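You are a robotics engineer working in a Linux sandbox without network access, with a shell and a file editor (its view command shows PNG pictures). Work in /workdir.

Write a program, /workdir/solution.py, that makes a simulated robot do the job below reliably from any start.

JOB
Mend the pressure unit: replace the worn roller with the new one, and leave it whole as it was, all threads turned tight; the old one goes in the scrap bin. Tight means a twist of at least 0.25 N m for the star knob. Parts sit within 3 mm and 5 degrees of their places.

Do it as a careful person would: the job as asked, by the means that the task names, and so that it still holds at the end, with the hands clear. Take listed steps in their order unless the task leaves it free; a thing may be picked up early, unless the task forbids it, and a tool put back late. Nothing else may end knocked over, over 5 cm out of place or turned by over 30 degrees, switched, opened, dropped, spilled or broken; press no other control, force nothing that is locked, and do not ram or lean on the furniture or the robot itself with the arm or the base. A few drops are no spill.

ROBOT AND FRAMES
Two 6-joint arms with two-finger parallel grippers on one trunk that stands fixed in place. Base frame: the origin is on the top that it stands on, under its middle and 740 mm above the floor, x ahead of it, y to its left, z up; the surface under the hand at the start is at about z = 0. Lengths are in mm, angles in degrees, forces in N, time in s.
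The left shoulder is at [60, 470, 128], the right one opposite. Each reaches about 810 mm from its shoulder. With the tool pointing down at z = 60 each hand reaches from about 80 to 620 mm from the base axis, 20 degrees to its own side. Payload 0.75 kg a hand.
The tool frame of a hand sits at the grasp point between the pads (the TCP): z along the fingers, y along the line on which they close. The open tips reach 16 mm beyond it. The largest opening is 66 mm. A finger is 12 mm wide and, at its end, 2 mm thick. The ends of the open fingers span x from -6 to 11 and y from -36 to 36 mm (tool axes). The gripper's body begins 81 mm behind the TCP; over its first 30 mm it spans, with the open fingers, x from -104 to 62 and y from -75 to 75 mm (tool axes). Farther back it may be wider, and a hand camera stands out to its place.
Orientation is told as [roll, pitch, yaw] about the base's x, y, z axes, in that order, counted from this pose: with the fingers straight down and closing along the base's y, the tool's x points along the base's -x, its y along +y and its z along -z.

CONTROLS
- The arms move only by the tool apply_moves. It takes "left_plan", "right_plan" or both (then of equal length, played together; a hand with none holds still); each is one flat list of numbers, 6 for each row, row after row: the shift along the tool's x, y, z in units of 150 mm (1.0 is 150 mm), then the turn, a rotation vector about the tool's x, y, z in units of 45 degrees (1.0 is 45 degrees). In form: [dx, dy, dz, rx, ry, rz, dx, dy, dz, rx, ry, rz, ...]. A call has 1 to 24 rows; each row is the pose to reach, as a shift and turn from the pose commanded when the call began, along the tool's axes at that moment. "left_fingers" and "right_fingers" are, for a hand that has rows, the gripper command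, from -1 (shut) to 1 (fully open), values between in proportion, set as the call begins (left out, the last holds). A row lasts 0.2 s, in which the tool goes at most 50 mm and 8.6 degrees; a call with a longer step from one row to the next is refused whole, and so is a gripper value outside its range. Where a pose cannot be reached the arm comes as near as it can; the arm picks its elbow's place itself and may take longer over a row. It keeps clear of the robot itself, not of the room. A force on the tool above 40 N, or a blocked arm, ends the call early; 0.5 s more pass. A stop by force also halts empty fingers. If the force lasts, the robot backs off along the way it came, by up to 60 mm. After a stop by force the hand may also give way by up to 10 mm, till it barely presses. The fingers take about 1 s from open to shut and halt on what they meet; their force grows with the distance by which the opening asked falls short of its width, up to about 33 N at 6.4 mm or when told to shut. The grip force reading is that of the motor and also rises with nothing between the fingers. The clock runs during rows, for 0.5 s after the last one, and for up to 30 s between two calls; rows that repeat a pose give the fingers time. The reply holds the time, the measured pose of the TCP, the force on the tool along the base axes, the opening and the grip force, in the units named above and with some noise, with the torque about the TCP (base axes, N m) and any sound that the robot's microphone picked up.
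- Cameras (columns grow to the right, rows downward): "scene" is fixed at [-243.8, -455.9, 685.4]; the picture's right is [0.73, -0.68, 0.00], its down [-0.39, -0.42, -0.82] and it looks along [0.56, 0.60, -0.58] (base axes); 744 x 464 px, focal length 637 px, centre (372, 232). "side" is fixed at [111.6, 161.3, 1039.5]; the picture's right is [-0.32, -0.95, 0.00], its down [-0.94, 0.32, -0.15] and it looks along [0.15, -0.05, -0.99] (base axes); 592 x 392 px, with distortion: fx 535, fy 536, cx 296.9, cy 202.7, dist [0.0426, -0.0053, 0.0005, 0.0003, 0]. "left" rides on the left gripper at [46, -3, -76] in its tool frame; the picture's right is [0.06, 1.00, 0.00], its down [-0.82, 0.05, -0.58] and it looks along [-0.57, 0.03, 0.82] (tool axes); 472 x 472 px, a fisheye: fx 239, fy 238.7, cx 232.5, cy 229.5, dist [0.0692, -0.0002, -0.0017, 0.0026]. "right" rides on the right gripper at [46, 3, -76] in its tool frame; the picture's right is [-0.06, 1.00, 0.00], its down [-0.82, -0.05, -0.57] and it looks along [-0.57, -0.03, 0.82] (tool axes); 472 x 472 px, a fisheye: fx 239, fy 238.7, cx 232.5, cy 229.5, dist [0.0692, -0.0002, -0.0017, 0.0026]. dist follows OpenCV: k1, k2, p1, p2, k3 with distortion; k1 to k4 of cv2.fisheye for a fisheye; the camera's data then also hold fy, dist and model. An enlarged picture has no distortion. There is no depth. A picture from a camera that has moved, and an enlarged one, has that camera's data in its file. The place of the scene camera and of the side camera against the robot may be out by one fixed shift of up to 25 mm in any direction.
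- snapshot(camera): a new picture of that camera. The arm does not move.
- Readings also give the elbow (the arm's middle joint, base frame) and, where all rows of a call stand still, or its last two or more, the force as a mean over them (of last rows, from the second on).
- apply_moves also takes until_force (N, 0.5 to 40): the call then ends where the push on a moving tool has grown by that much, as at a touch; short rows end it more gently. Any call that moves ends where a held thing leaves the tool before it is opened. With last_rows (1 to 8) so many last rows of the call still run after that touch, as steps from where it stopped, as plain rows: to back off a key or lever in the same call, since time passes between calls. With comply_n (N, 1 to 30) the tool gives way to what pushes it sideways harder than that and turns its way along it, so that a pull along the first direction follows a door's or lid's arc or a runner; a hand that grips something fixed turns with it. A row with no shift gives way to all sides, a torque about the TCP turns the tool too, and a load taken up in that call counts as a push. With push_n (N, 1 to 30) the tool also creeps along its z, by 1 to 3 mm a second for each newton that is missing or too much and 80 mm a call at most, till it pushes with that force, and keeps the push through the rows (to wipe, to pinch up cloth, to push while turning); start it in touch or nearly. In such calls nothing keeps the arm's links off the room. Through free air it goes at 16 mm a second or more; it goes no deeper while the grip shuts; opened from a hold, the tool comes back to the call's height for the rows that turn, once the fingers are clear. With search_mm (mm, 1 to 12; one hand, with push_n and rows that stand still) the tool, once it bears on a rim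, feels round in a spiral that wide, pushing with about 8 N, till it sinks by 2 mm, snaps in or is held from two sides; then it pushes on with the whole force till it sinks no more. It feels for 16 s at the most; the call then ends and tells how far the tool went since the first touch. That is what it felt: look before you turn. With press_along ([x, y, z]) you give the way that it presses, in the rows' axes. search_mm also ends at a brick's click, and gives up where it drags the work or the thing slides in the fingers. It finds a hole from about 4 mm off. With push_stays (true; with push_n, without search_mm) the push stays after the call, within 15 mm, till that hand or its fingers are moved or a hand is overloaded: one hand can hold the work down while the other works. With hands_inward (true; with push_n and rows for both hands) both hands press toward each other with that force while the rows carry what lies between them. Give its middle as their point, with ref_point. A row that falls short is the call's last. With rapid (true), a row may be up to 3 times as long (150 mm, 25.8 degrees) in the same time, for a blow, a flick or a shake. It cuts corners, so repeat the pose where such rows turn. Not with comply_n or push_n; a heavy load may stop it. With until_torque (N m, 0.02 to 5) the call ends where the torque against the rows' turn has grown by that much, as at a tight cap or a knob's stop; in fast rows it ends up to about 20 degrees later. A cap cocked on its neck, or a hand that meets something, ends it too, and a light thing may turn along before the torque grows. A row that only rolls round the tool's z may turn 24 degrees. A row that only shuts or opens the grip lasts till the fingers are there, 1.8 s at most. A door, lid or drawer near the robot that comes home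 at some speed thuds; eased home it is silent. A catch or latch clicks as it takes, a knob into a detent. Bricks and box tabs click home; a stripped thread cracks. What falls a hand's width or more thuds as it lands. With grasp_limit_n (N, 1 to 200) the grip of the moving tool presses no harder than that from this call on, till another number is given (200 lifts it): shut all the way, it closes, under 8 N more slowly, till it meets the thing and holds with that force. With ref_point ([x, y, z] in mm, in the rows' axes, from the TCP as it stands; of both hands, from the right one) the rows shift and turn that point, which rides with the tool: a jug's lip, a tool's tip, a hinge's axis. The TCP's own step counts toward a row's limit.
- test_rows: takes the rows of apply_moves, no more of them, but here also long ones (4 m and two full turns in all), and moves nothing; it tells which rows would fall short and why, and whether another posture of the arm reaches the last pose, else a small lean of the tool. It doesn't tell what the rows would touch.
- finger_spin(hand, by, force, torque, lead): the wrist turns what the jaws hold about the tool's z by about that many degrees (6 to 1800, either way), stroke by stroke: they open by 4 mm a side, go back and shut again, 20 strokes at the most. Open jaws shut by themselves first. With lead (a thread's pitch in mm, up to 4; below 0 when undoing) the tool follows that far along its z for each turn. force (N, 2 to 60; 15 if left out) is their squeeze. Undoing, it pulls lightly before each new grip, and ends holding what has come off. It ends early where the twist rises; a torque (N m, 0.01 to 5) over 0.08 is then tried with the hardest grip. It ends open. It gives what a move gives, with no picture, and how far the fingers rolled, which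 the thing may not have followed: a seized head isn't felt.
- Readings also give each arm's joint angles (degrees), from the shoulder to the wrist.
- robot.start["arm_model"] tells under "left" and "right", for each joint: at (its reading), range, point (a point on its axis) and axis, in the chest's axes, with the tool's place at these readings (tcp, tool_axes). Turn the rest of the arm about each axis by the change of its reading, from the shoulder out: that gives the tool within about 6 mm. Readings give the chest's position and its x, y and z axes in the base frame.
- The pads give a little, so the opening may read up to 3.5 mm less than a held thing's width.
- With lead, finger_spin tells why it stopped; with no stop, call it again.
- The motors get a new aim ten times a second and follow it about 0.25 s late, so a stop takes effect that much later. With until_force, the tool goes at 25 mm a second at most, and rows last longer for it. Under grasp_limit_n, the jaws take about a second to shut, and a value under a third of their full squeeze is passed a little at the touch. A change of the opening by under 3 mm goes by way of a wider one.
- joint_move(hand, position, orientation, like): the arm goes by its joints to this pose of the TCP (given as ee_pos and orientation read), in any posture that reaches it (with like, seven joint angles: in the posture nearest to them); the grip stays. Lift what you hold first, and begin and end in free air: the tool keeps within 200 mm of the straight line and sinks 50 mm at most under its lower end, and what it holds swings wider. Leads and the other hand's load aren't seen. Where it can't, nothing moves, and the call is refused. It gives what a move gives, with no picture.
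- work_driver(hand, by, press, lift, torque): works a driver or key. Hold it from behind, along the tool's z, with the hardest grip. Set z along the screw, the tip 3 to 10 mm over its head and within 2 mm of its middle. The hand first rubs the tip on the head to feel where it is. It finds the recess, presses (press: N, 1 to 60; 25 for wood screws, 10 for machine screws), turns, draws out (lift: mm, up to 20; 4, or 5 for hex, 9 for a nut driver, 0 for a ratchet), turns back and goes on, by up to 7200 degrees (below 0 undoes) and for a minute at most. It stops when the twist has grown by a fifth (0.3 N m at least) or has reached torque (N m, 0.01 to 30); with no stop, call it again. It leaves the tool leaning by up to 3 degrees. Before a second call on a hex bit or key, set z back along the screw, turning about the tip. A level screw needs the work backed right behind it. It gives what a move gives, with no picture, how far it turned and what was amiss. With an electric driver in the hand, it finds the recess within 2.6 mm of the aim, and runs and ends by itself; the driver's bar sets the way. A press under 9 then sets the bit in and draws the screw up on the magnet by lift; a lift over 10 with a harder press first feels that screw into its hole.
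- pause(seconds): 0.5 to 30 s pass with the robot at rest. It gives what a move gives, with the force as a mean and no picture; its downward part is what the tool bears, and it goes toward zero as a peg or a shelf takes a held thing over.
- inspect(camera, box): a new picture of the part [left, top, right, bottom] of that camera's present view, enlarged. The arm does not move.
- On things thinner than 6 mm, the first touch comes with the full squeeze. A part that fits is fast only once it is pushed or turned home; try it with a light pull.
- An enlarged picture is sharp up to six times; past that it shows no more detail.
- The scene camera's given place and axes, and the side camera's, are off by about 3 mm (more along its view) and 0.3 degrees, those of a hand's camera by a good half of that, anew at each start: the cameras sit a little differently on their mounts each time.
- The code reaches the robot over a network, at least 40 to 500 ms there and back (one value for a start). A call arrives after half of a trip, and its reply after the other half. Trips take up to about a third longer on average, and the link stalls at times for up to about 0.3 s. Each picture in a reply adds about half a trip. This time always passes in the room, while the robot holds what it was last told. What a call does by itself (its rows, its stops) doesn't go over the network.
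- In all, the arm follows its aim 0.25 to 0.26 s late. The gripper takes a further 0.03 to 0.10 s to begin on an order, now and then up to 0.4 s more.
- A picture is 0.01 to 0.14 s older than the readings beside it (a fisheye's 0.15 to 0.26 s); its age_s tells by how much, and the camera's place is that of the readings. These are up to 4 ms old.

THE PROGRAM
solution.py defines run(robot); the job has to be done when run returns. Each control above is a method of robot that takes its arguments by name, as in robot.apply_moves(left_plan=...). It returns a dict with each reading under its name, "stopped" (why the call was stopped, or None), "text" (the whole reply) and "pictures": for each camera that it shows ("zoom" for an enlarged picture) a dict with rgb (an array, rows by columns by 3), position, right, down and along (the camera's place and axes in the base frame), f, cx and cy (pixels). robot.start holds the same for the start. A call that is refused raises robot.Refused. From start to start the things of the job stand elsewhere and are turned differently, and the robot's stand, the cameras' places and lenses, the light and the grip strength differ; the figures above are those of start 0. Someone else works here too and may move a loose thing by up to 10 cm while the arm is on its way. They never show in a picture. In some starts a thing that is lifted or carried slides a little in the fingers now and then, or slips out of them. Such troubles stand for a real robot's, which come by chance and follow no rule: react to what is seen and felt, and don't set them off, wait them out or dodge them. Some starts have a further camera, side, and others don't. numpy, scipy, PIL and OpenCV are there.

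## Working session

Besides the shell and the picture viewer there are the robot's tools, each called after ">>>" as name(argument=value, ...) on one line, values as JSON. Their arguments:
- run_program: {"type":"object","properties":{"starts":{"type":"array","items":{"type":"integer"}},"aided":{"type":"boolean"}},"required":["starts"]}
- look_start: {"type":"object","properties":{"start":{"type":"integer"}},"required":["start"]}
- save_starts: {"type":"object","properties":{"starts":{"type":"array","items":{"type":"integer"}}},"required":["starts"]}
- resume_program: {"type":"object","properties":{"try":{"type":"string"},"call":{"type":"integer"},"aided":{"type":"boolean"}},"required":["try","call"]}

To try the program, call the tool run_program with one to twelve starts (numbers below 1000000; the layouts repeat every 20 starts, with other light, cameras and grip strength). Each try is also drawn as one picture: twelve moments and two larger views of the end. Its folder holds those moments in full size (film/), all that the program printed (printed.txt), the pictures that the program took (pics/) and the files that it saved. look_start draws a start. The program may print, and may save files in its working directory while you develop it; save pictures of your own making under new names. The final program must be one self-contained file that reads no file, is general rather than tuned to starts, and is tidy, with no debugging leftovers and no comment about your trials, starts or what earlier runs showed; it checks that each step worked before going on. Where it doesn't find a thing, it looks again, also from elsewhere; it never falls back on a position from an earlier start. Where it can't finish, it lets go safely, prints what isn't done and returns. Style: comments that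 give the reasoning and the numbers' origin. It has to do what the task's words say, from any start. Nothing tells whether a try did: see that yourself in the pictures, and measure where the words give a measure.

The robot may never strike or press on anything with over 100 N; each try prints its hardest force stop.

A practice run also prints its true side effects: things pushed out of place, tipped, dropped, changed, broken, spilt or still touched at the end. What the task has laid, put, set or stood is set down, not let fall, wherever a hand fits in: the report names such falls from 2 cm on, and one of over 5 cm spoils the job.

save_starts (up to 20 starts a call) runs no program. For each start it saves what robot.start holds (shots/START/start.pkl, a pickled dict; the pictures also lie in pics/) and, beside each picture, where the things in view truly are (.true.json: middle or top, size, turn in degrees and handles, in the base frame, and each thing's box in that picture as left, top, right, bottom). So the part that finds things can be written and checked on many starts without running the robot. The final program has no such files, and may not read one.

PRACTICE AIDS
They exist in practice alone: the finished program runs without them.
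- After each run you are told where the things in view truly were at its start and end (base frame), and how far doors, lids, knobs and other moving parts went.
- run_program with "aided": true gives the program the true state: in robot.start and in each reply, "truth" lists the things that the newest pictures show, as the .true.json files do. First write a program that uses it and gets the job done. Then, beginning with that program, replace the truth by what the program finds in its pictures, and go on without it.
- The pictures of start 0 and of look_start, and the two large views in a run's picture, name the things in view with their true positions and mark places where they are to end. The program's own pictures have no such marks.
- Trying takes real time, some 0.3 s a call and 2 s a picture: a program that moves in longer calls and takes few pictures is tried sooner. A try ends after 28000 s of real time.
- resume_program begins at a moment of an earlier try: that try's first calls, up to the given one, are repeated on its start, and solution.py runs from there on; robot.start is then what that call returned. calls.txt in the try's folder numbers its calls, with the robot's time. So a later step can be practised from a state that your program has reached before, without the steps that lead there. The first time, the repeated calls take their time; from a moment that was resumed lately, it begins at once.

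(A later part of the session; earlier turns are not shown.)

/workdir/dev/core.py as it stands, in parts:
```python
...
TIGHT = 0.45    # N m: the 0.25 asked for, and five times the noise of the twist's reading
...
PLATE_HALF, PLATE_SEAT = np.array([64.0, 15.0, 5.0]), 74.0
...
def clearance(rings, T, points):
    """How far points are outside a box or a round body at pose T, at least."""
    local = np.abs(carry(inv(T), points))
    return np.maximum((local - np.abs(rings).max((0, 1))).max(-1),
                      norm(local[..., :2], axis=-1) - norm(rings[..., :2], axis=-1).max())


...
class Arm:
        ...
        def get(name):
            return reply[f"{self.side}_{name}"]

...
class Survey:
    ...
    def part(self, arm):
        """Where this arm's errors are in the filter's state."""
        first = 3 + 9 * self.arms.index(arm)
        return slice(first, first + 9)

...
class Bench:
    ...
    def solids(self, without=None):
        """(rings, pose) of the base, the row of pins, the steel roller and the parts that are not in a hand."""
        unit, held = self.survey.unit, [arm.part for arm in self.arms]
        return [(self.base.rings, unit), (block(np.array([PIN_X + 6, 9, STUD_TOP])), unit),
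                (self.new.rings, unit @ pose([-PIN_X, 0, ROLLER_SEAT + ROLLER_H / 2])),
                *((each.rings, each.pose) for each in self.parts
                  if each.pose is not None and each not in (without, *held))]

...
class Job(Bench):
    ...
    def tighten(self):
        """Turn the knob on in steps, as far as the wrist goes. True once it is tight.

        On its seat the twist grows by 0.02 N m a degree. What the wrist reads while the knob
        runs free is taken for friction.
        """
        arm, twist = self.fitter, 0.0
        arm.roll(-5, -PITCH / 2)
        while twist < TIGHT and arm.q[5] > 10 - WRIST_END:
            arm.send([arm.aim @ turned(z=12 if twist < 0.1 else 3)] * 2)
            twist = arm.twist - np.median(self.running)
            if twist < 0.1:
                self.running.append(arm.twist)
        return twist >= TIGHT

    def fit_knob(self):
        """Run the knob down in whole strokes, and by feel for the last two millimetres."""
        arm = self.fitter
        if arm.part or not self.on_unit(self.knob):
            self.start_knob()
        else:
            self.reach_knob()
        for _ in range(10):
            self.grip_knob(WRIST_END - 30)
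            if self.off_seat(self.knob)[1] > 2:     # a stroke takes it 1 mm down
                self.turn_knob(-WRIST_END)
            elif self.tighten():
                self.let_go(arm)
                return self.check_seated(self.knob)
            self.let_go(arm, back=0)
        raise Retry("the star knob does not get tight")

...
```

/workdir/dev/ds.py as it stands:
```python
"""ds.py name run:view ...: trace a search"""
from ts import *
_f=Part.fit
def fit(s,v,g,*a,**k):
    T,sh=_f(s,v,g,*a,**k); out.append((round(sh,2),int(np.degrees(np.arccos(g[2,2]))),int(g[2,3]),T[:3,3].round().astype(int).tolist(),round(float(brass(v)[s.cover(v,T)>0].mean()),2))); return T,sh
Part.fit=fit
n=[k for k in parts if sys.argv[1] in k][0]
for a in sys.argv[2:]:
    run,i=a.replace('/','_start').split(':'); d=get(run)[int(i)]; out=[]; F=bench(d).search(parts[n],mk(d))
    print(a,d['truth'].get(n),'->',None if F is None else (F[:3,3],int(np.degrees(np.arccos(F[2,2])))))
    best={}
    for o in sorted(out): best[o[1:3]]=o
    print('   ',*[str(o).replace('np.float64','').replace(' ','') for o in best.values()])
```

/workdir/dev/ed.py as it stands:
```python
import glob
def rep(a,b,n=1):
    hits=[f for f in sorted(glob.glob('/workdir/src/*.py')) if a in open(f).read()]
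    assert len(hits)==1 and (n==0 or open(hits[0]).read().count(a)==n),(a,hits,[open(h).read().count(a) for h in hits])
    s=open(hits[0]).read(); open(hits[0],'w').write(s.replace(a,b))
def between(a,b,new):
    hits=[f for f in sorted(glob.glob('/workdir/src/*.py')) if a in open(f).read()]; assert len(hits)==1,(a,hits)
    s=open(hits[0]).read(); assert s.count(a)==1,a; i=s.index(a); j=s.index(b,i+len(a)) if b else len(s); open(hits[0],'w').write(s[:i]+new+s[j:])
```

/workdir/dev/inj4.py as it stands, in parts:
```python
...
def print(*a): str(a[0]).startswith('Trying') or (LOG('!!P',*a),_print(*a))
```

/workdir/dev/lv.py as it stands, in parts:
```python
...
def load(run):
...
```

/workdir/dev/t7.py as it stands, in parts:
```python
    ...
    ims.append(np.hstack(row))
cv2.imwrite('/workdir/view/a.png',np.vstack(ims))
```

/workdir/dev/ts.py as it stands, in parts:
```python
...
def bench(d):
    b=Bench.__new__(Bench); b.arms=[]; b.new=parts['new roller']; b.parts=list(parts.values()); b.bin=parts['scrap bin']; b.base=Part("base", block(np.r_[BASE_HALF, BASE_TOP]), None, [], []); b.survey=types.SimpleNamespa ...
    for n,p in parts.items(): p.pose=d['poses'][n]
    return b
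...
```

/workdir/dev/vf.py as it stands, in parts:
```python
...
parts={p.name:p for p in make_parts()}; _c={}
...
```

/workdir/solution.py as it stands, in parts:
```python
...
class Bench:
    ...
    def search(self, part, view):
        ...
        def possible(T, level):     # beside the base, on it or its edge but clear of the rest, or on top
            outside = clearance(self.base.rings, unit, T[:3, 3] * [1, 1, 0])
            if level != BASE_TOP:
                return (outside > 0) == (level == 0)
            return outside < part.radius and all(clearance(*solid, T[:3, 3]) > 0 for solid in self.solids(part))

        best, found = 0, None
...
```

```bash
cd /workdir/dev && head -12 core.py; cat > /tmp/q3.py <<'E'
import sys; sys.path.insert(0,'/workdir/dev')
from ts import *
d=get('040_start27')[94]; b=bench(d); p=parts['new roller']
print([round(float(clearance(*s,np.array([265,181,44.]))),1) for s in b.solids(p)]); print({k:None if v is None else v[:3,3] for k,v in d['poses'].items()})
E
python3 /tmp/q3.py; grep -n "^!!\|TRUTH bridge\|TRUTH star" ../runs/040_start27/log.txt | tail -22 | cut -c1-150
```

```text
"""Replace the worn roller of the pressure unit.

The unit is a base with two pins and a threaded post. A roller runs on each pin, a bridge plate
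lies over the pins, and a star knob on the post clamps it. The knob and the plate are laid on
the table, the rollers are exchanged, and the plate and the knob go back on.

The arms' readings are out by millimetres and degrees, far more than the parts' play. So all is
measured with the hand cameras: the unit's bolt heads tell the arms' errors, and a part's outline
tells where it lies, or how it sits in the fingers. Lengths are in mm, angles in degrees.
"""
import contextlib
import itertools
[20.7, 59.7, 42.2, 23.0, 35.6, 346.2, 277.3]
{'star knob': array([225.7, 163.7,  11.5]), 'bridge plate': array([242.2, 202.8,   3.4]), 'worn roller': array([ 396.9, -169.1,   26.0]), 'new roller': array([210.8, 123.2,  22.5]), 'scrap bin': array([ 400.8, -170.4,   22.8])}
321:      TRUTH bridge plate [330.0, 151.0, 112.0] -90.0 0
323:      TRUTH bridge plate [329.0, 178.0, 112.0] -89.0 0
325:      TRUTH bridge plate [239.0, 201.0, 5.0] -73.0 0
326:      TRUTH star knob [201.0, 165.0, 13.0] -176.0 0
330:!!P plate v23 [-28  -1 111] [-51 -95   5] 0
331:!! 144 look_past_load Retry('the bridge plate has slipped out') 
692:!!P new v48 [ 69 -15 124] [138 -51  23] 180
693:!! 279 align Retry('the new roller has slipped out') 
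765:!! 303 heard: thud
768:!!P new v54 [135 -46 130] [136 -51  23] 180
769:!! 305 align Retry('the new roller has slipped out') 
828:!!P new v60 [ 48  -1 124] [ 265 -148   28] 90
829:!! 330 align Retry('the new roller has slipped out') 
929:!!P new v68 [ -13 -230  106] [ -12 -237   23] 180
930:!! 363 set_down Retry('the new roller has slipped out') 
981:      TRUTH bridge plate [239.0, 203.0, 5.0] -72.0 0
982:      TRUTH star knob [186.0, 241.0, 15.0] 4.0 50
987:!!P new v73 [  27 -124  128] [-26 -73  41] 21
988:!! 386 align Retry('the new roller has slipped out') 
1282:!! 461 find Stuck('the new roller is nowhere to be seen') 
1283:!!P Stopped: the new roller is nowhere to be seen. Not done: fitting the new roller, fitting the bridge plate, fitting and tightening the star kn
1290:!!P calls 462 t 759.0 cpu 48
```

```bash
cd /workdir && cat src/*.py > dev/core.py && cd dev && python3 ds.py new 040/27:83 040/27:94 | grep -v "^  "; python3 ts.py '04*' 3 > /tmp/after.txt; diff /tmp/before.txt /tmp/after.txt | cut -c1-170; python3 pg.py '036*' '035*' | cut -c1-60
```

```text
040/27:83 ([261.0, 176.0, 41.0], -1.0, 21) -> (array([263.1, 175.2,  44.5]), 19)
040/27:94 ([261.0, 176.0, 41.0], -1.0, 21) -> (array([265.0, 180.9,  44.4]), 19)
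1c1
< ('bridge plate', 'FALSE') 1 040/27:78
---
> ('bridge plate', 'FALSE') 2 040/27:24 040/27:78
5c5
< ('new roller', 'miss') 9 040/21:72 040/21:75 040/27:78 040/27:84 040/27:96 040/39:48 040/39:54 040/39:78 040/39:81
---
> ('new roller', 'miss') 8 040/21:72 040/21:75 040/27:84 040/27:96 040/39:48 040/39:54 040/39:78 040/39:81
7c7
< ('new roller', 'ok tipped') 7 
---
> ('new roller', 'ok tipped') 8 
036_start55 oller* c-7 room 20 under 0.0 0.2s | plate c-9 ro
036_start56 oller* c16 room 23 under 0.0 0.2s | plate c-3 ro
036_start57 oller* c37 room 19 under 0.0 0.2s | plate c-10 r
036_start58 oller* c8 room 8 under 0.0 0.2s | plate c-9 room
036_start59 oller c35 room 46 under 0.0 | plate c-6 room 44 
036_start60 oller c9 room 18 under 0.0 | plate c10 room 57 u
036_start61 oller* c-7 room 21 under 0.0 0.3s | plate c18 ro
036_start62 oller* c-10 room 17 under 0.0 0.3s | plate c-9 r
036_start63 oller* c-8 room 23 under 0.0 0.2s | plate c-10 r
036_start64 oller* c26 room 33 under 0.0 0.1s | plate c-8 ro
036_start65 oller c67 room 31 under 1.0 | plate c-5 room 58 
036_start66 oller* c-9 room 20 under 0.0 0.1s | plate c-5 ro
035_start53 oller c36 room 18 under 0.0 | plate c-6 room 140
035_start54 oller* c8 room 38 under 0.0 0.2s | plate c-10 ro
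```

>>> run_program(starts=[76,78])

```text
start 76: the program ran to its end; ended at 814 s after 470 calls; force stops 0; side effects: none; picture: runs/041_start76/film.png
truly, at the start (base frame, mm): steel roller middle [330.0, 195.0, 51.0], turned -90.0 degrees; new roller middle [454.0, -60.0, 23.0], turned -9.0 degrees; bridge plate middle [330.0, 150.0, 79.0], turned -90.0 degrees; star knob middle [330.0, 150.0, 96.0], turned -90.0 degrees; worn roller middle [330.0, 105.0, 51.0], turned -90.0 degrees; scrap bin top [393.0, -207.0, 4.0], turned -118.0 degrees; pressure unit base middle [330.0, 150.0, 46.0], turned -90.0 degrees; scrap bin middle [393.0, -207.0, 25.0], turned -118.0 degrees; label roll middle [180.0, 70.0, 20.0], turned -90.0 degrees; leaflet middle [608.0, 230.0, 133.0], turned -91.0 degrees
truly, at the end (base frame, mm): steel roller middle [330.0, 195.0, 51.0], turned -90.0 degrees; new roller middle [330.0, 105.0, 51.0], turned -103.0 degrees; bridge plate middle [330.0, 150.0, 79.0], turned -90.0 degrees; star knob middle [330.0, 150.0, 96.0], turned 28.0 degrees; worn roller middle [394.0, -208.0, 27.0], turned -161.0 degrees; scrap bin top [393.0, -207.0, 4.0], turned -118.0 degrees; scrap bin middle [393.0, -207.0, 25.0], turned -118.0 degrees; pressure unit base middle [330.0, 150.0, 46.0], turned -90.0 degrees; label roll middle [180.0, 70.0, 20.0], turned -90.0 degrees; leaflet middle [608.0, 230.0, 133.0], turned -91.0 degrees
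Trying again, as the worn roller has moved.
The unit is mended, and the worn roller is in the scrap bin.

start 78: the program ran to its end; ended at 653 s after 441 calls; force stops 0; side effects: none; picture: runs/041_start78/film.png
truly, at the start (base frame, mm): steel roller middle [330.0, 195.0, 51.0], turned -90.0 degrees; new roller middle [422.0, -67.0, 23.0], turned -6.0 degrees; bridge plate middle [330.0, 150.0, 79.0], turned -90.0 degrees; star knob middle [330.0, 150.0, 96.0], turned -90.0 degrees; worn roller middle [330.0, 105.0, 51.0], turned -90.0 degrees; scrap bin top [294.0, -75.0, 4.0], turned -89.0 degrees; pressure unit base middle [330.0, 150.0, 46.0], turned -90.0 degrees; scrap bin middle [294.0, -75.0, 25.0], turned -89.0 degrees; label roll middle [180.0, 70.0, 20.0], turned -90.0 degrees; leaflet middle [627.0, 152.0, 133.0], turned -91.0 degrees
truly, at the end (base frame, mm): steel roller middle [330.0, 195.0, 51.0], turned -90.0 degrees; new roller middle [330.0, 105.0, 51.0], turned 40.0 degrees; bridge plate middle [330.0, 150.0, 79.0], turned -90.0 degrees; star knob middle [330.0, 150.0, 96.0], turned 89.0 degrees; worn roller middle [297.0, -76.0, 27.0], turned -95.0 degrees; scrap bin top [294.0, -74.0, 4.0], turned -89.0 degrees; pressure unit base middle [330.0, 150.0, 46.0], turned -90.0 degrees; scrap bin middle [294.0, -74.0, 25.0], turned -89.0 degrees; label roll middle [180.0, 70.0, 20.0], turned -90.0 degrees; leaflet middle [627.0, 152.0, 133.0], turned -91.0 degrees
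The unit is mended, and the worn roller is in the scrap bin.
```

```bash
cd /workdir/dev && cat > /tmp/p1.py <<'E'
from ed import *
rep("""            return outside < part.radius and all(clearance(*solid, T[:3, 3]) > 0 for solid in self.solids(part))
""","""            return (outside < min(part.radius, PLATE_HALF[0] / 2)
                    and all(clearance(*solid, T[:3, 3]) > 0 for solid in self.solids(part)))
""")
E
python3 - < /tmp/p1.py; cd ..; cat src/*.py > dev/core.py; cat src/*.py > solution.py; cat src/*.py | awk 'length>120'; cd dev; python3 ds.py new 040/27:83 040/27:94 | grep -v "^  "; python3 ts.py '04*' 3 > /tmp/after.txt 2>&1; diff /tmp/before.txt /tmp/after.txt | cut -c1-170 | tail; cd ..; cp src/* bak/src_2330/
```

```text
040/27:83 ([261.0, 176.0, 41.0], -1.0, 21) -> (array([263.1, 175.2,  44.5]), 19)
040/27:94 ([261.0, 176.0, 41.0], -1.0, 21) -> (array([265.0, 180.9,  44.4]), 19)
> Traceback (most recent call last):
>   File "/workdir/dev/ts.py", line 28, in <module>
>     R=sum(Pool(2).map(work,sorted(glob.glob('/workdir/runs/'+sys.argv[1]))),[])
>           ~~~~~~~~~~~^^^^^^^^^^^^^^^^^^^^^^^^^^^^^^^^^^^^^^^^^^^^^^^^^^^^^^
>     return self._map_async(func, iterable, mapstar, chunksize).get()
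>            ~~~~~~~~~~~~~~~~~~~~~~~~~~~~~~~~~~~~~~~~~~~~~~~~~~~~~~~^^
>     raise self._value
> IndexError: list index out of range
```

View /workdir/runs/041_start76/film.png

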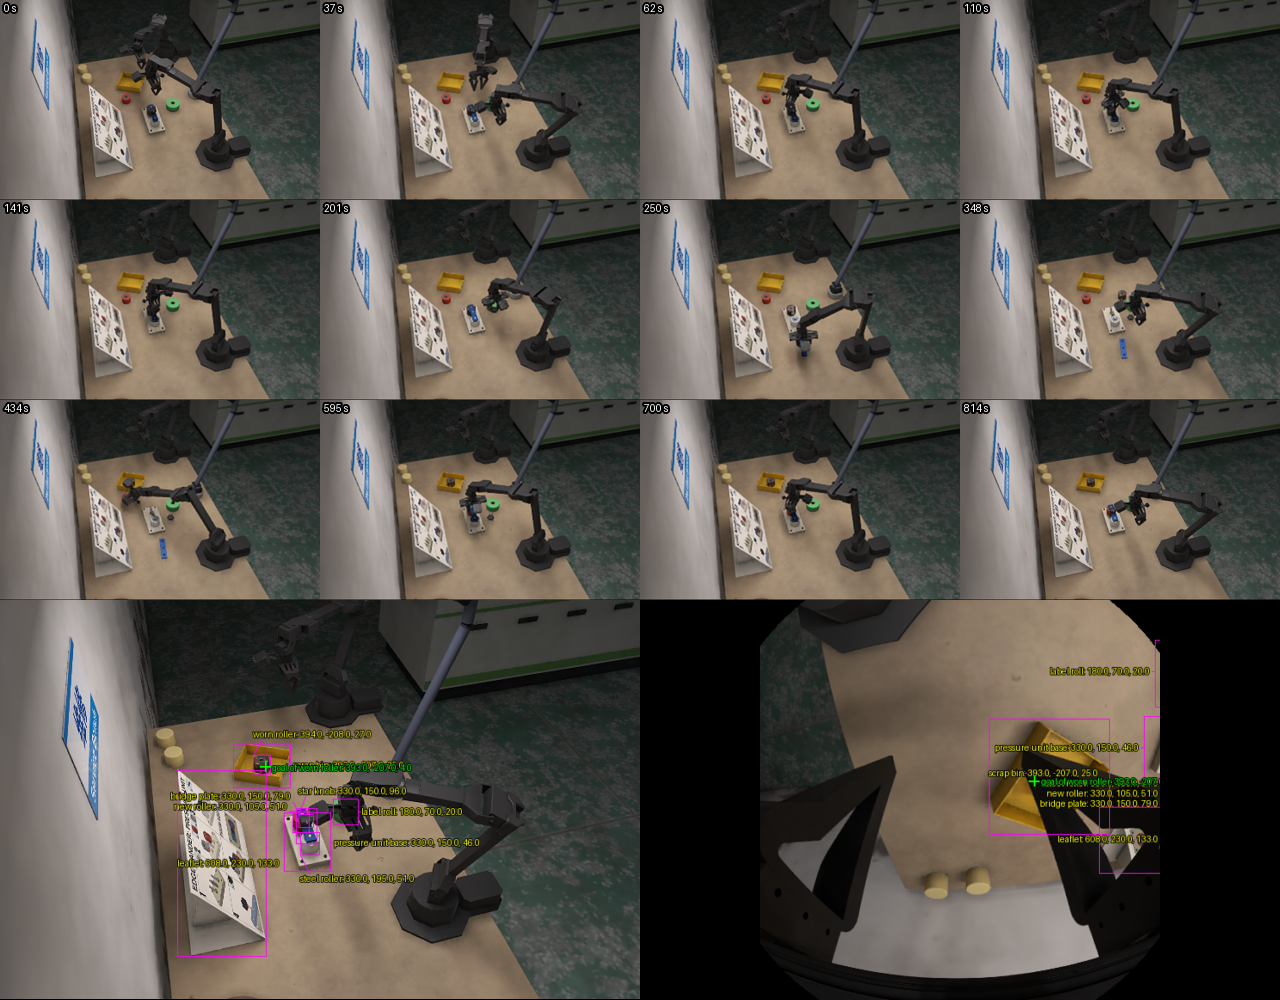

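```bash
cd /workdir/dev && cat > /tmp/p1.py <<'E'
from ed import *
rep("as far as the wrist goes. True once it is tight.","until it is tight or the wrist is at its end. Gives the twist.")
rep("        return twist >= TIGHT\n","        return twist\n")
rep("""            elif self.tighten():
""","""            elif (twist := self.tighten()) >= TIGHT:
                print(f"The star knob is tightened to {twist:.2f} N m.")
""")
E
python3 - < /tmp/p1.py; cd ..; cat src/*.py > dev/core.py; cat src/*.py > solution.py; cat src/*.py | awk 'length>120'; cd dev; python3 ts.py '040*' 3 > /tmp/after.txt 2>&1; diff /tmp/before.txt /tmp/after.txt | cut -c1-170 | tail; cd ..; cp src/* bak/src_2330/; python3 -c "import solution"; grep -n "def tighten" -A32 solution.py
```

```text
5c5
< ('new roller', 'miss') 9 040/21:72 040/21:75 040/27:78 040/27:84 040/27:96 040/39:48 040/39:54 040/39:78 040/39:81
---
> ('new roller', 'miss') 8 040/21:72 040/21:75 040/27:84 040/27:96 040/39:48 040/39:54 040/39:78 040/39:81
7c7
< ('new roller', 'ok tipped') 7 
---
> ('new roller', 'ok tipped') 8 
1563:    def tighten(self):
1564-        """Turn the knob on in steps, until it is tight or the wrist is at its end. Gives the twist.
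1565-
1566-        On its seat the twist grows by 0.02 N m a degree. What the wrist reads while the knob
1567-        runs free is taken for friction.
1568-        """
1569-        arm, twist = self.fitter, 0.0
1570-        arm.roll(-5, -PITCH / 2)
1571-        while twist < TIGHT and arm.q[5] > 10 - WRIST_END:
1572-            arm.send([arm.aim @ turned(z=12 if twist < 0.1 else 3)] * 2)
1573-            twist = arm.twist - np.median(self.running)
1574-            if twist < 0.1:
1575-                self.running.append(arm.twist)
1576-        return twist
1577-
1578-    def fit_knob(self):
1579-        """Run the knob down in whole strokes, and by feel for the last two millimetres."""
1580-        arm = self.fitter
1581-        if arm.part or not self.on_unit(self.knob):
1582-            self.start_knob()
1583-        else:
1584-            self.reach_knob()
1585-        for _ in range(10):
1586-            self.grip_knob(WRIST_END - 30)
1587-            if self.off_seat(self.knob)[1] > 2:     # a stroke takes it 1 mm down
1588-                self.turn_knob(-WRIST_END)
1589-            elif (twist := self.tighten()) >= TIGHT:
1590-                print(f"The star knob is tightened to {twist:.2f} N m.")
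1591-                self.let_go(arm)
1592-                return self.check_seated(self.knob)
1593-            self.let_go(arm, back=0)
1594-        raise Retry("the star knob does not get tight")
1595-
```

>>> run_program(starts=[100,101,102,103,104,105,106,107,108,109])

```text
start 100: the program ran to its end; ended at 705 s after 496 calls; force stops 0; side effects: none; picture: runs/042_start100/film.png
truly, at the start (base frame, mm): steel roller middle [330.0, 195.0, 51.0], turned -90.0 degrees; new roller middle [259.0, -19.0, 23.0], turned -175.0 degrees; bridge plate middle [330.0, 150.0, 79.0], turned -90.0 degrees; star knob middle [330.0, 150.0, 96.0], turned -90.0 degrees; worn roller middle [330.0, 105.0, 51.0], turned -90.0 degrees; scrap bin top [337.0, -182.0, 4.0], turned -108.0 degrees; scrap bin middle [337.0, -182.0, 25.0], turned -108.0 degrees; pressure unit base middle [330.0, 150.0, 46.0], turned -90.0 degrees; leaflet middle [543.0, 216.0, 133.0], turned -99.0 degrees; label roll middle [180.0, 70.0, 20.0], turned -90.0 degrees
truly, at the end (base frame, mm): steel roller middle [330.0, 195.0, 51.0], turned -90.0 degrees; new roller middle [330.0, 105.0, 51.0], turned -18.0 degrees; bridge plate middle [330.0, 150.0, 79.0], turned -90.0 degrees; star knob middle [330.0, 150.0, 96.0], turned 29.0 degrees; worn roller middle [343.0, -187.0, 27.0], turned -17.0 degrees; scrap bin top [338.0, -182.0, 4.0], turned -108.0 degrees; scrap bin middle [338.0, -182.0, 25.0], turned -108.0 degrees; pressure unit base middle [330.0, 150.0, 46.0], turned -90.0 degrees; leaflet middle [543.0, 216.0, 133.0], turned -99.0 degrees; label roll middle [180.0, 70.0, 20.0], turned -90.0 degrees
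Trying again, as the new roller has moved.
The star knob is tightened to 0.47 N m.
The unit is mended, and the worn roller is in the scrap bin.

start 101: the program ran to its end; ended at 740 s after 486 calls; force stops 0; side effects: none; picture: runs/042_start101/film.png
truly, at the start (base frame, mm): steel roller middle [280.0, 145.0, 51.0], turned -90.0 degrees; new roller middle [147.0, -86.0, 23.0], turned 19.0 degrees; bridge plate middle [280.0, 100.0, 79.0], turned -90.0 degrees; star knob middle [280.0, 100.0, 96.0], turned -90.0 degrees; worn roller middle [280.0, 55.0, 51.0], turned -90.0 degrees; scrap bin top [311.0, -146.0, 4.0], turned -71.0 degrees; scrap bin middle [311.0, -146.0, 25.0], turned -71.0 degrees; leaflet middle [494.0, 206.0, 133.0], turned -74.0 degrees; pressure unit base middle [280.0, 100.0, 46.0], turned -90.0 degrees; label roll middle [130.0, 20.0, 20.0], turned -90.0 degrees
truly, at the end (base frame, mm): steel roller middle [280.0, 145.0, 51.0], turned -90.0 degrees; new roller middle [280.0, 55.0, 51.0], turned 143.0 degrees; bridge plate middle [280.0, 100.0, 79.0], turned -90.0 degrees; star knob middle [280.0, 100.0, 96.0], turned 30.0 degrees; worn roller middle [314.0, -148.0, 27.0], turned 158.0 degrees; scrap bin top [311.0, -146.0, 4.0], turned -71.0 degrees; scrap bin middle [311.0, -146.0, 25.0], turned -71.0 degrees; leaflet middle [494.0, 206.0, 133.0], turned -74.0 degrees; pressure unit base middle [280.0, 100.0, 46.0], turned -90.0 degrees; label roll middle [130.0, 20.0, 20.0], turned -90.0 degrees; glue slug middle [630.0, -380.0, 25.0], turned -90.0 degrees
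Trying again, as the bridge plate has slipped out.
Trying again, as a move was stopped (stopped in row 1 (left hand): the held thing left the tool; the commanded pose is now the measured one).
The star knob is tightened to 0.46 N m.
The unit is mended, and the worn roller is in the scrap bin.

start 102: the program ran to its end; ended at 695 s after 488 calls; force stops 0; side effects: none; picture: runs/042_start102/film.png
truly, at the start (base frame, mm): steel roller middle [330.0, 95.0, 51.0], turned -90.0 degrees; new roller middle [281.0, -114.0, 23.0], turned -132.0 degrees; bridge plate middle [330.0, 50.0, 79.0], turned -90.0 degrees; star knob middle [330.0, 50.0, 96.0], turned -90.0 degrees; worn roller middle [330.0, 5.0, 51.0], turned -90.0 degrees; scrap bin top [328.0, -267.0, 4.0], turned -91.0 degrees; pressure unit base middle [330.0, 50.0, 46.0], turned -90.0 degrees; scrap bin middle [328.0, -267.0, 25.0], turned -91.0 degrees; label roll middle [180.0, -30.0, 20.0], turned -90.0 degrees; leaflet middle [514.0, 165.0, 133.0], turned -90.0 degrees
truly, at the end (base frame, mm): steel roller middle [330.0, 95.0, 51.0], turned -90.0 degrees; new roller middle [330.0, 5.0, 51.0], turned 11.0 degrees; bridge plate middle [330.0, 50.0, 79.0], turned -90.0 degrees; star knob middle [330.0, 50.0, 96.0], turned 13.0 degrees; worn roller middle [336.0, -269.0, 27.0], turned -97.0 degrees; scrap bin top [329.0, -266.0, 4.0], turned -91.0 degrees; scrap bin middle [329.0, -266.0, 25.0], turned -91.0 degrees; leaflet middle [514.0, 165.0, 133.0], turned -90.0 degrees; pressure unit base middle [330.0, 50.0, 46.0], turned -90.0 degrees; label roll middle [180.0, -30.0, 20.0], turned -90.0 degrees
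The star knob is tightened to 0.50 N m.
The unit is mended, and the worn roller is in the scrap bin.

start 103: the program ran to its end; ended at 831 s after 535 calls; force stops 0; side effects: none; picture: runs/042_start103/film.png
truly, at the start (base frame, mm): steel roller middle [330.0, 195.0, 51.0], turned -90.0 degrees; new roller middle [292.0, -31.0, 23.0], turned 95.0 degrees; bridge plate middle [330.0, 150.0, 79.0], turned -90.0 degrees; star knob middle [330.0, 150.0, 96.0], turned -90.0 degrees; worn roller middle [330.0, 105.0, 51.0], turned -90.0 degrees; scrap bin top [394.0, -154.0, 4.0], turned -91.0 degrees; pressure unit base middle [330.0, 150.0, 46.0], turned -90.0 degrees; scrap bin middle [394.0, -154.0, 25.0], turned -91.0 degrees; label roll middle [180.0, 70.0, 20.0], turned -90.0 degrees; leaflet middle [618.0, 13.0, 133.0], turned -93.0 degrees
truly, at the end (base frame, mm): steel roller middle [319.0, 202.0, 51.0], turned -96.0 degrees; new roller middle [309.0, 113.0, 51.0], turned -97.0 degrees; bridge plate middle [314.0, 157.0, 79.0], turned -96.0 degrees; star knob middle [314.0, 157.0, 96.0], turned 22.0 degrees; worn roller middle [396.0, -156.0, 27.0], turned 166.0 degrees; scrap bin top [394.0, -154.0, 4.0], turned -91.0 degrees; pressure unit base middle [314.0, 157.0, 46.0], turned -96.0 degrees; scrap bin middle [394.0, -154.0, 25.0], turned -91.0 degrees; label roll middle [180.0, 70.0, 20.0], turned -90.0 degrees
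Trying again, as the worn roller has slipped out.
Trying again, as the new roller has slipped out.
Trying again, as a move was stopped (stopped in row 1 (left hand): the held thing left the tool; the commanded pose is now the measured one).
Trying again, as the star knob has slipped out.
The star knob is tightened to 0.53 N m.
The unit is mended, and the worn roller is in the scrap bin.

start 104: the program ran to its end; ended at 743 s after 458 calls; force stops 0; side effects: none; picture: runs/042_start104/film.png
truly, at the start (base frame, mm): steel roller middle [330.0, 195.0, 51.0], turned -90.0 degrees; new roller middle [436.0, -53.0, 23.0], turned 129.0 degrees; bridge plate middle [330.0, 150.0, 79.0], turned -90.0 degrees; star knob middle [330.0, 150.0, 96.0], turned -90.0 degrees; worn roller middle [330.0, 105.0, 51.0], turned -90.0 degrees; scrap bin top [222.0, -140.0, 4.0], turned -76.0 degrees; scrap bin middle [222.0, -140.0, 25.0], turned -76.0 degrees; pressure unit base middle [330.0, 150.0, 46.0], turned -90.0 degrees; label roll middle [180.0, 70.0, 20.0], turned -90.0 degrees; leaflet middle [603.0, 83.0, 133.0], turned -90.0 degrees
truly, at the end (base frame, mm): steel roller middle [330.0, 195.0, 51.0], turned -90.0 degrees; new roller middle [330.0, 105.0, 51.0], turned -34.0 degrees; bridge plate middle [330.0, 150.0, 79.0], turned -90.0 degrees; star knob middle [330.0, 150.0, 96.0], turned 28.0 degrees; worn roller middle [225.0, -141.0, 27.0], turned 58.0 degrees; scrap bin top [222.0, -140.0, 4.0], turned -76.0 degrees; pressure unit base middle [330.0, 150.0, 46.0], turned -90.0 degrees; scrap bin middle [222.0, -140.0, 25.0], turned -76.0 degrees; label roll middle [180.0, 70.0, 20.0], turned -90.0 degrees
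The star knob is tightened to 0.48 N m.
The unit is mended, and the worn roller is in the scrap bin.

start 105: the program ran to its end; ended at 635 s after 437 calls; force stops 0; side effects: none; picture: runs/042_start105/film.png
truly, at the start (base frame, mm): steel roller middle [330.0, 195.0, 51.0], turned -90.0 degrees; new roller middle [239.0, -22.0, 23.0], turned -80.0 degrees; bridge plate middle [330.0, 150.0, 79.0], turned -90.0 degrees; star knob middle [330.0, 150.0, 96.0], turned -90.0 degrees; worn roller middle [330.0, 105.0, 51.0], turned -90.0 degrees; scrap bin top [326.0, -205.0, 4.0], turned -58.0 degrees; pressure unit base middle [330.0, 150.0, 46.0], turned -90.0 degrees; scrap bin middle [326.0, -205.0, 25.0], turned -58.0 degrees; leaflet middle [512.0, 192.0, 133.0], turned -93.0 degrees; label roll middle [180.0, 70.0, 20.0], turned -90.0 degrees
truly, at the end (base frame, mm): steel roller middle [330.0, 195.0, 51.0], turned -90.0 degrees; new roller middle [330.0, 105.0, 51.0], turned 70.0 degrees; bridge plate middle [330.0, 150.0, 79.0], turned -90.0 degrees; star knob middle [330.0, 150.0, 96.0], turned 30.0 degrees; worn roller middle [326.0, -204.0, 27.0], turned -120.0 degrees; scrap bin top [326.0, -204.0, 4.0], turned -58.0 degrees; scrap bin middle [326.0, -204.0, 25.0], turned -58.0 degrees; pressure unit base middle [330.0, 150.0, 46.0], turned -90.0 degrees; leaflet middle [512.0, 192.0, 133.0], turned -93.0 degrees; label roll middle [180.0, 70.0, 20.0], turned -90.0 degrees
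Trying again, as the bridge plate has moved.
The star knob is tightened to 0.50 N m.
The unit is mended, and the worn roller is in the scrap bin.

start 106: the program ran to its end; ended at 851 s after 540 calls; force stops 0; side effects: none; picture: runs/042_start106/film.png
truly, at the start (base frame, mm): steel roller middle [280.0, 145.0, 51.0], turned -90.0 degrees; new roller middle [333.0, -56.0, 23.0], turned 66.0 degrees; bridge plate middle [280.0, 100.0, 79.0], turned -90.0 degrees; star knob middle [280.0, 100.0, 96.0], turned -90.0 degrees; worn roller middle [280.0, 55.0, 51.0], turned -90.0 degrees; scrap bin top [164.0, -189.0, 4.0], turned -96.0 degrees; pressure unit base middle [280.0, 100.0, 46.0], turned -90.0 degrees; scrap bin middle [164.0, -189.0, 25.0], turned -96.0 degrees; leaflet middle [584.0, 180.0, 133.0], turned -96.0 degrees; label roll middle [130.0, 20.0, 20.0], turned -90.0 degrees; glue slug middle [630.0, -380.0, 25.0], turned -90.0 degrees
truly, at the end (base frame, mm): steel roller middle [280.0, 145.0, 51.0], turned -90.0 degrees; new roller middle [280.0, 55.0, 51.0], turned 56.0 degrees; bridge plate middle [280.0, 100.0, 79.0], turned -90.0 degrees; star knob middle [280.0, 100.0, 96.0], turned 89.0 degrees; worn roller middle [168.0, -193.0, 27.0], turned 140.0 degrees; scrap bin top [164.0, -189.0, 4.0], turned -96.0 degrees; scrap bin middle [164.0, -189.0, 25.0], turned -96.0 degrees; pressure unit base middle [280.0, 100.0, 46.0], turned -90.0 degrees; leaflet middle [584.0, 180.0, 133.0], turned -96.0 degrees; label roll middle [130.0, 20.0, 20.0], turned -90.0 degrees; glue slug middle [630.0, -380.0, 25.0], turned -90.0 degrees
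Trying again, as the new roller has slipped out.
Trying again, as the bridge plate has slipped out.
The star knob is tightened to 0.49 N m.
The unit is mended, and the worn roller is in the scrap bin.

start 107: the program ran to its end; ended at 755 s after 452 calls; force stops 0; side effects: none; picture: runs/042_start107/film.png
truly, at the start (base frame, mm): steel roller middle [330.0, 195.0, 51.0], turned -90.0 degrees; new roller middle [326.0, -28.0, 23.0], turned 75.0 degrees; bridge plate middle [330.0, 150.0, 79.0], turned -90.0 degrees; star knob middle [330.0, 150.0, 96.0], turned -90.0 degrees; worn roller middle [330.0, 105.0, 51.0], turned -90.0 degrees; scrap bin top [391.0, -169.0, 4.0], turned -92.0 degrees; pressure unit base middle [330.0, 150.0, 46.0], turned -90.0 degrees; scrap bin middle [391.0, -169.0, 25.0], turned -92.0 degrees; label roll middle [180.0, 70.0, 20.0], turned -90.0 degrees; leaflet middle [623.0, 107.0, 133.0], turned -98.0 degrees
truly, at the end (base frame, mm): steel roller middle [330.0, 195.0, 51.0], turned -90.0 degrees; new roller middle [330.0, 105.0, 51.0], turned 173.0 degrees; bridge plate middle [330.0, 150.0, 79.0], turned -90.0 degrees; star knob middle [330.0, 150.0, 96.0], turned 28.0 degrees; worn roller middle [393.0, -172.0, 27.0], turned -165.0 degrees; scrap bin top [391.0, -168.0, 4.0], turned -92.0 degrees; pressure unit base middle [330.0, 150.0, 46.0], turned -90.0 degrees; scrap bin middle [391.0, -168.0, 25.0], turned -92.0 degrees; label roll middle [180.0, 70.0, 20.0], turned -90.0 degrees
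The star knob is tightened to 0.49 N m.
The unit is mended, and the worn roller is in the scrap bin.

start 108: the program ran to its end; ended at 718 s after 517 calls; force stops 0; side effects: none; picture: runs/042_start108/film.png
truly, at the start (base frame, mm): steel roller middle [280.0, 145.0, 51.0], turned -90.0 degrees; new roller middle [332.0, -65.0, 23.0], turned -98.0 degrees; bridge plate middle [280.0, 100.0, 79.0], turned -90.0 degrees; star knob middle [280.0, 100.0, 96.0], turned -90.0 degrees; worn roller middle [280.0, 55.0, 51.0], turned -90.0 degrees; scrap bin top [353.0, -259.0, 4.0], turned -92.0 degrees; scrap bin middle [353.0, -259.0, 25.0], turned -92.0 degrees; pressure unit base middle [280.0, 100.0, 46.0], turned -90.0 degrees; label roll middle [130.0, 20.0, 20.0], turned -90.0 degrees; leaflet middle [556.0, 58.0, 133.0], turned -81.0 degrees
truly, at the end (base frame, mm): steel roller middle [280.0, 145.0, 51.0], turned -90.0 degrees; new roller middle [280.0, 55.0, 51.0], turned 176.0 degrees; bridge plate middle [280.0, 100.0, 79.0], turned -90.0 degrees; star knob middle [280.0, 100.0, 96.0], turned 30.0 degrees; worn roller middle [359.0, -258.0, 27.0], turned -103.0 degrees; scrap bin top [354.0, -258.0, 4.0], turned -92.0 degrees; scrap bin middle [354.0, -258.0, 25.0], turned -92.0 degrees; pressure unit base middle [280.0, 100.0, 46.0], turned -90.0 degrees; label roll middle [130.0, 20.0, 20.0], turned -90.0 degrees; glue slug middle [630.0, -380.0, 25.0], turned -90.0 degrees; leaflet middle [556.0, 58.0, 133.0], turned -81.0 degrees
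The star knob is tightened to 0.46 N m.
The unit is mended, and the worn roller is in the scrap bin.

start 109: the program ran to its end; ended at 749 s after 455 calls; force stops 0; side effects: none; picture: runs/042_start109/film.png
truly, at the start (base frame, mm): steel roller middle [330.0, 195.0, 51.0], turned -90.0 degrees; new roller middle [338.0, -33.0, 23.0], turned 38.0 degrees; bridge plate middle [330.0, 150.0, 79.0], turned -90.0 degrees; star knob middle [330.0, 150.0, 96.0], turned -90.0 degrees; worn roller middle [330.0, 105.0, 51.0], turned -90.0 degrees; scrap bin top [321.0, -193.0, 4.0], turned -100.0 degrees; pressure unit base middle [330.0, 150.0, 46.0], turned -90.0 degrees; scrap bin middle [321.0, -193.0, 25.0], turned -100.0 degrees; leaflet middle [547.0, 36.0, 133.0], turned -90.0 degrees; label roll middle [180.0, 70.0, 20.0], turned -90.0 degrees
truly, at the end (base frame, mm): steel roller middle [330.0, 195.0, 51.0], turned -90.0 degrees; new roller middle [330.0, 105.0, 51.0], turned -99.0 degrees; bridge plate middle [330.0, 150.0, 79.0], turned -90.0 degrees; star knob middle [330.0, 150.0, 96.0], turned 28.0 degrees; worn roller middle [322.0, -194.0, 27.0], turned 109.0 degrees; scrap bin top [321.0, -192.0, 4.0], turned -100.0 degrees; scrap bin middle [321.0, -192.0, 25.0], turned -100.0 degrees; pressure unit base middle [330.0, 150.0, 46.0], turned -90.0 degrees; label roll middle [180.0, 70.0, 20.0], turned -90.0 degrees; leaflet middle [547.0, 36.0, 133.0], turned -90.0 degrees
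The star knob is tightened to 0.50 N m.
The unit is mended, and the worn roller is in the scrap bin.
```

View /workdir/runs/042_start103/film.png

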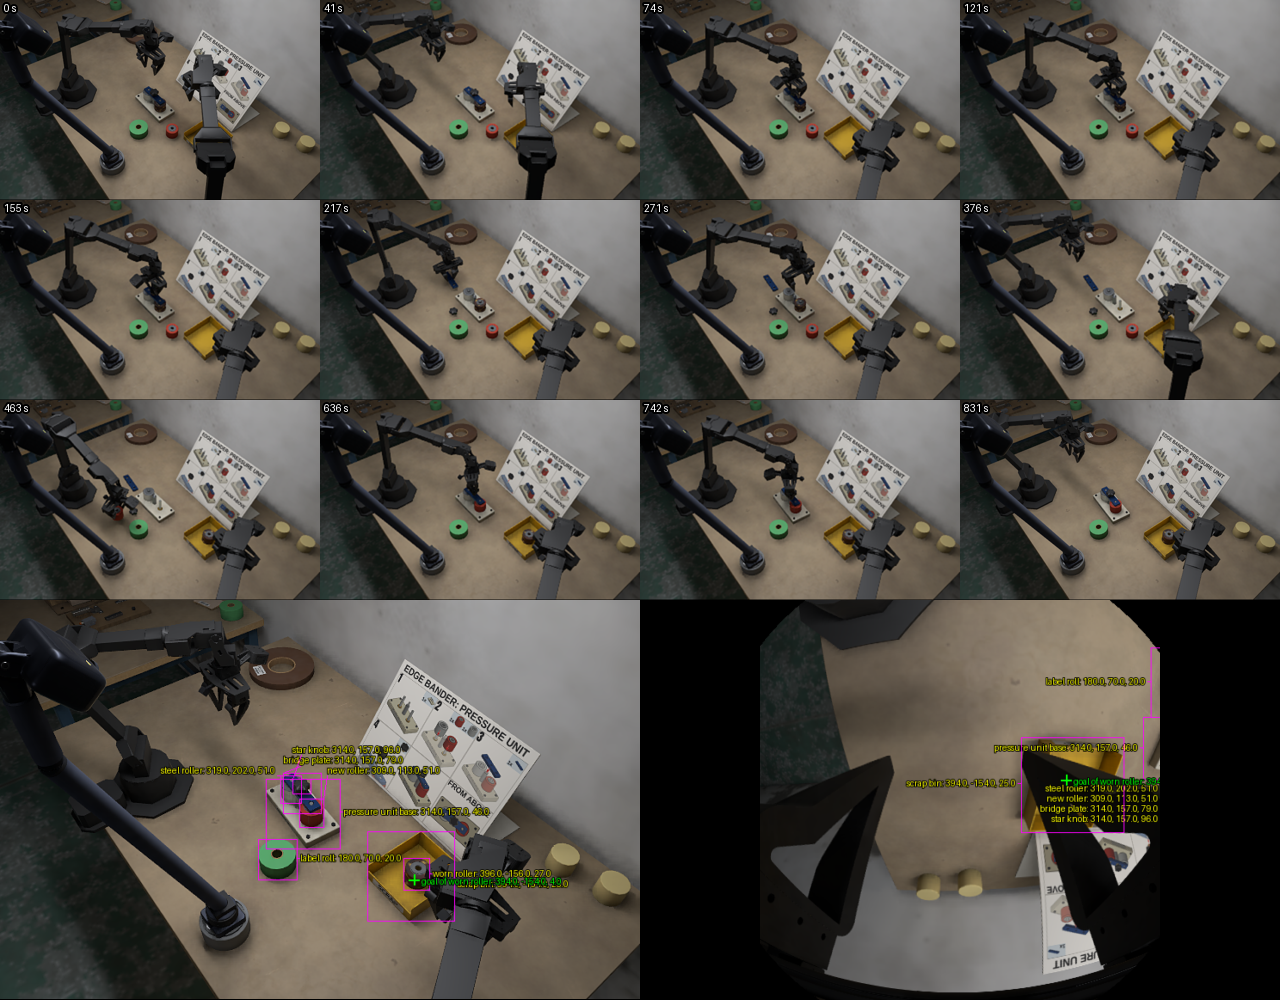

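```bash
cd /workdir/runs/042_start103 && ls . ; ls pics | wc -l; ls pics | tail -5; cat printed.txt; head -3 calls.txt; cat pics/$(ls pics | grep json | tail -1)
```

```text
calls.txt
film
film.png
pics
printed.txt
solution.py
166
521_left.png
553_left.json
553_left.png
585_left.json
585_left.png
Trying again, as the worn roller has slipped out.
Trying again, as the new roller has slipped out.
Trying again, as a move was stopped (stopped in row 1 (left hand): the held thing left the tool; the commanded pose is now the measured one).
Trying again, as the star knob has slipped out.
The star knob is tightened to 0.53 N m.
The unit is mended, and the worn roller is in the scrap bin.
1 0.9 s joint_move
2 2.0 s apply_moves
3 2.1 s snapshot
{"position": [314.8, 116.3, 230.3], "right": [-0.9974, 0.069, 0.0187], "down": [0.0669, 0.8099, 0.5828], "along": [0.0251, 0.5826, -0.8124], "f": 239.0, "cx": 232.5, "cy": 229.5, "fy": 238.7, "dist": [0.0692, -0.0002, -0.0017, 0.0026], "model": "fisheye", "age_s": 0.181}
```

```bash
cd /workdir/runs/042_start103 && ls film; python3 - <<'E'
import glob,cv2,numpy as np,json,re
F=sorted(glob.glob('film/*.png')); ims=[]
for f in F[5:12]:
    im=cv2.imread(f); h,w=im.shape[:2]; c=im[int(.38*h):int(.68*h),int(.38*w):int(.58*w)]; c=cv2.resize(c,(270,253),interpolation=cv2.INTER_CUBIC)
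    cv2.line(c,(0,200),(270,200),(0,255,0),1); cv2.line(c,(220,0),(220,253),(0,255,0),1); cv2.putText(c,f[5:],(3,14),0,.5,(0,255,255),1); ims.append(c)
cv2.imwrite('/workdir/view/a.png',np.hstack(ims))
print(' '.join(f"{f[5:8]}{f[9]}:{np.round(json.load(open(f))['position']).astype(int).tolist()}".replace(' ','') for f in sorted(glob.glob('pics/*.json'))[24:76]))
E
```

```text
00_0s.png
01_41s.png
02_74s.png
03_121s.png
04_155s.png
05_217s.png
06_271s.png
07_376s.png
08_463s.png
09_636s.png
10_742s.png
11_831s.png
128l:[338,113,215] 139l:[335,112,188] 142l:[333,360,201] 146l:[326,318,111] 160l:[334,67,180] 189l:[336,67,179] 191l:[335,68,179] 209l:[336,67,193] 214l:[211,-15,212] 218l:[182,-42,122] 234r:[357,-189,282] 237r:[182,-59,166] 241r:[181,-60,108] 245r:[178,-59,128] 248r:[394,-156,240] 252r:[353,-158,132] 265r:[353,-159,197] 271l:[249,28,149] 275l:[253,20,93] 280l:[253,21,113] 284l:[117,203,208] 287l:[92,233,108] 298l:[115,223,165] 302l:[114,225,108] 308l:[118,224,135] 318l:[168,207,285] 321l:[131,235,165] 325l:[130,233,108] 330l:[131,231,133] 335l:[322,42,206] 341l:[336,67,190] 366l:[336,67,130] 373l:[335,66,179] 377l:[321,321,151] 381l:[327,320,93] 386l:[328,319,120] 390l:[323,87,204] 393l:[337,112,188] 402l:[336,112,164] 408l:[336,112,215] 411l:[235,142,153] 416l:[238,137,96] 420l:[237,134,121] 423l:[322,82,204] 426l:[335,108,188] 440l:[337,99,178] 442l:[336,102,183] 463l:[322,106,213] 466l:[336,100,180] 470l:[336,99,178] 487l:[336,109,227] 489l:[316,116,227]
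```

View /workdir/view/a.png

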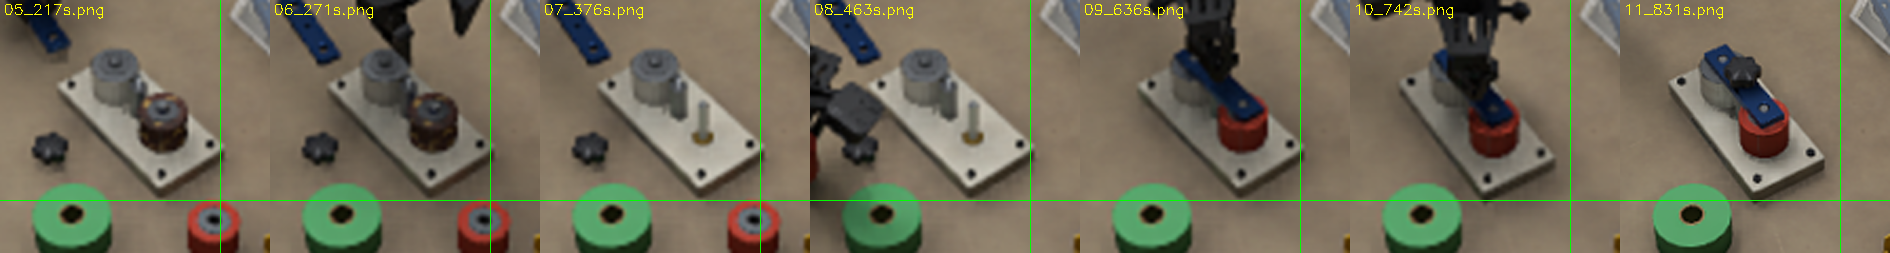

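```bash
cd /workdir/runs/042_start103 && python3 - <<'E'
import cv2,numpy as np
ims=[]
for n in (420,423,426,440,442,463,466,470,487,489):
    im=cv2.imread(f'pics/{n}_left.png'); im=(255*(im/255)**.6).astype(np.uint8)[10:350,66:406]; im=np.ascontiguousarray(im); cv2.putText(im,str(n),(3,14),0,.5,(0,255,255),1); ims.append(im)
cv2.imwrite('/workdir/view/a.png',np.vstack([np.hstack(ims[:5]),np.hstack(ims[5:])]))
E
awk '$2>600 && $2<730 && $4!="apply_moves"' calls.txt | tr '\n' ';'
```

```text
395 603.0 s snapshot;397 604.5 s snapshot;417 640.9 s snapshot;420 645.2 s snapshot;424 648.8 s snapshot;437 670.4 s joint_move;440 681.7 s snapshot;442 683.6 s snapshot;446 689.4 s snapshot;453 705.0 s snapshot;460 718.9 s snapshot;
```

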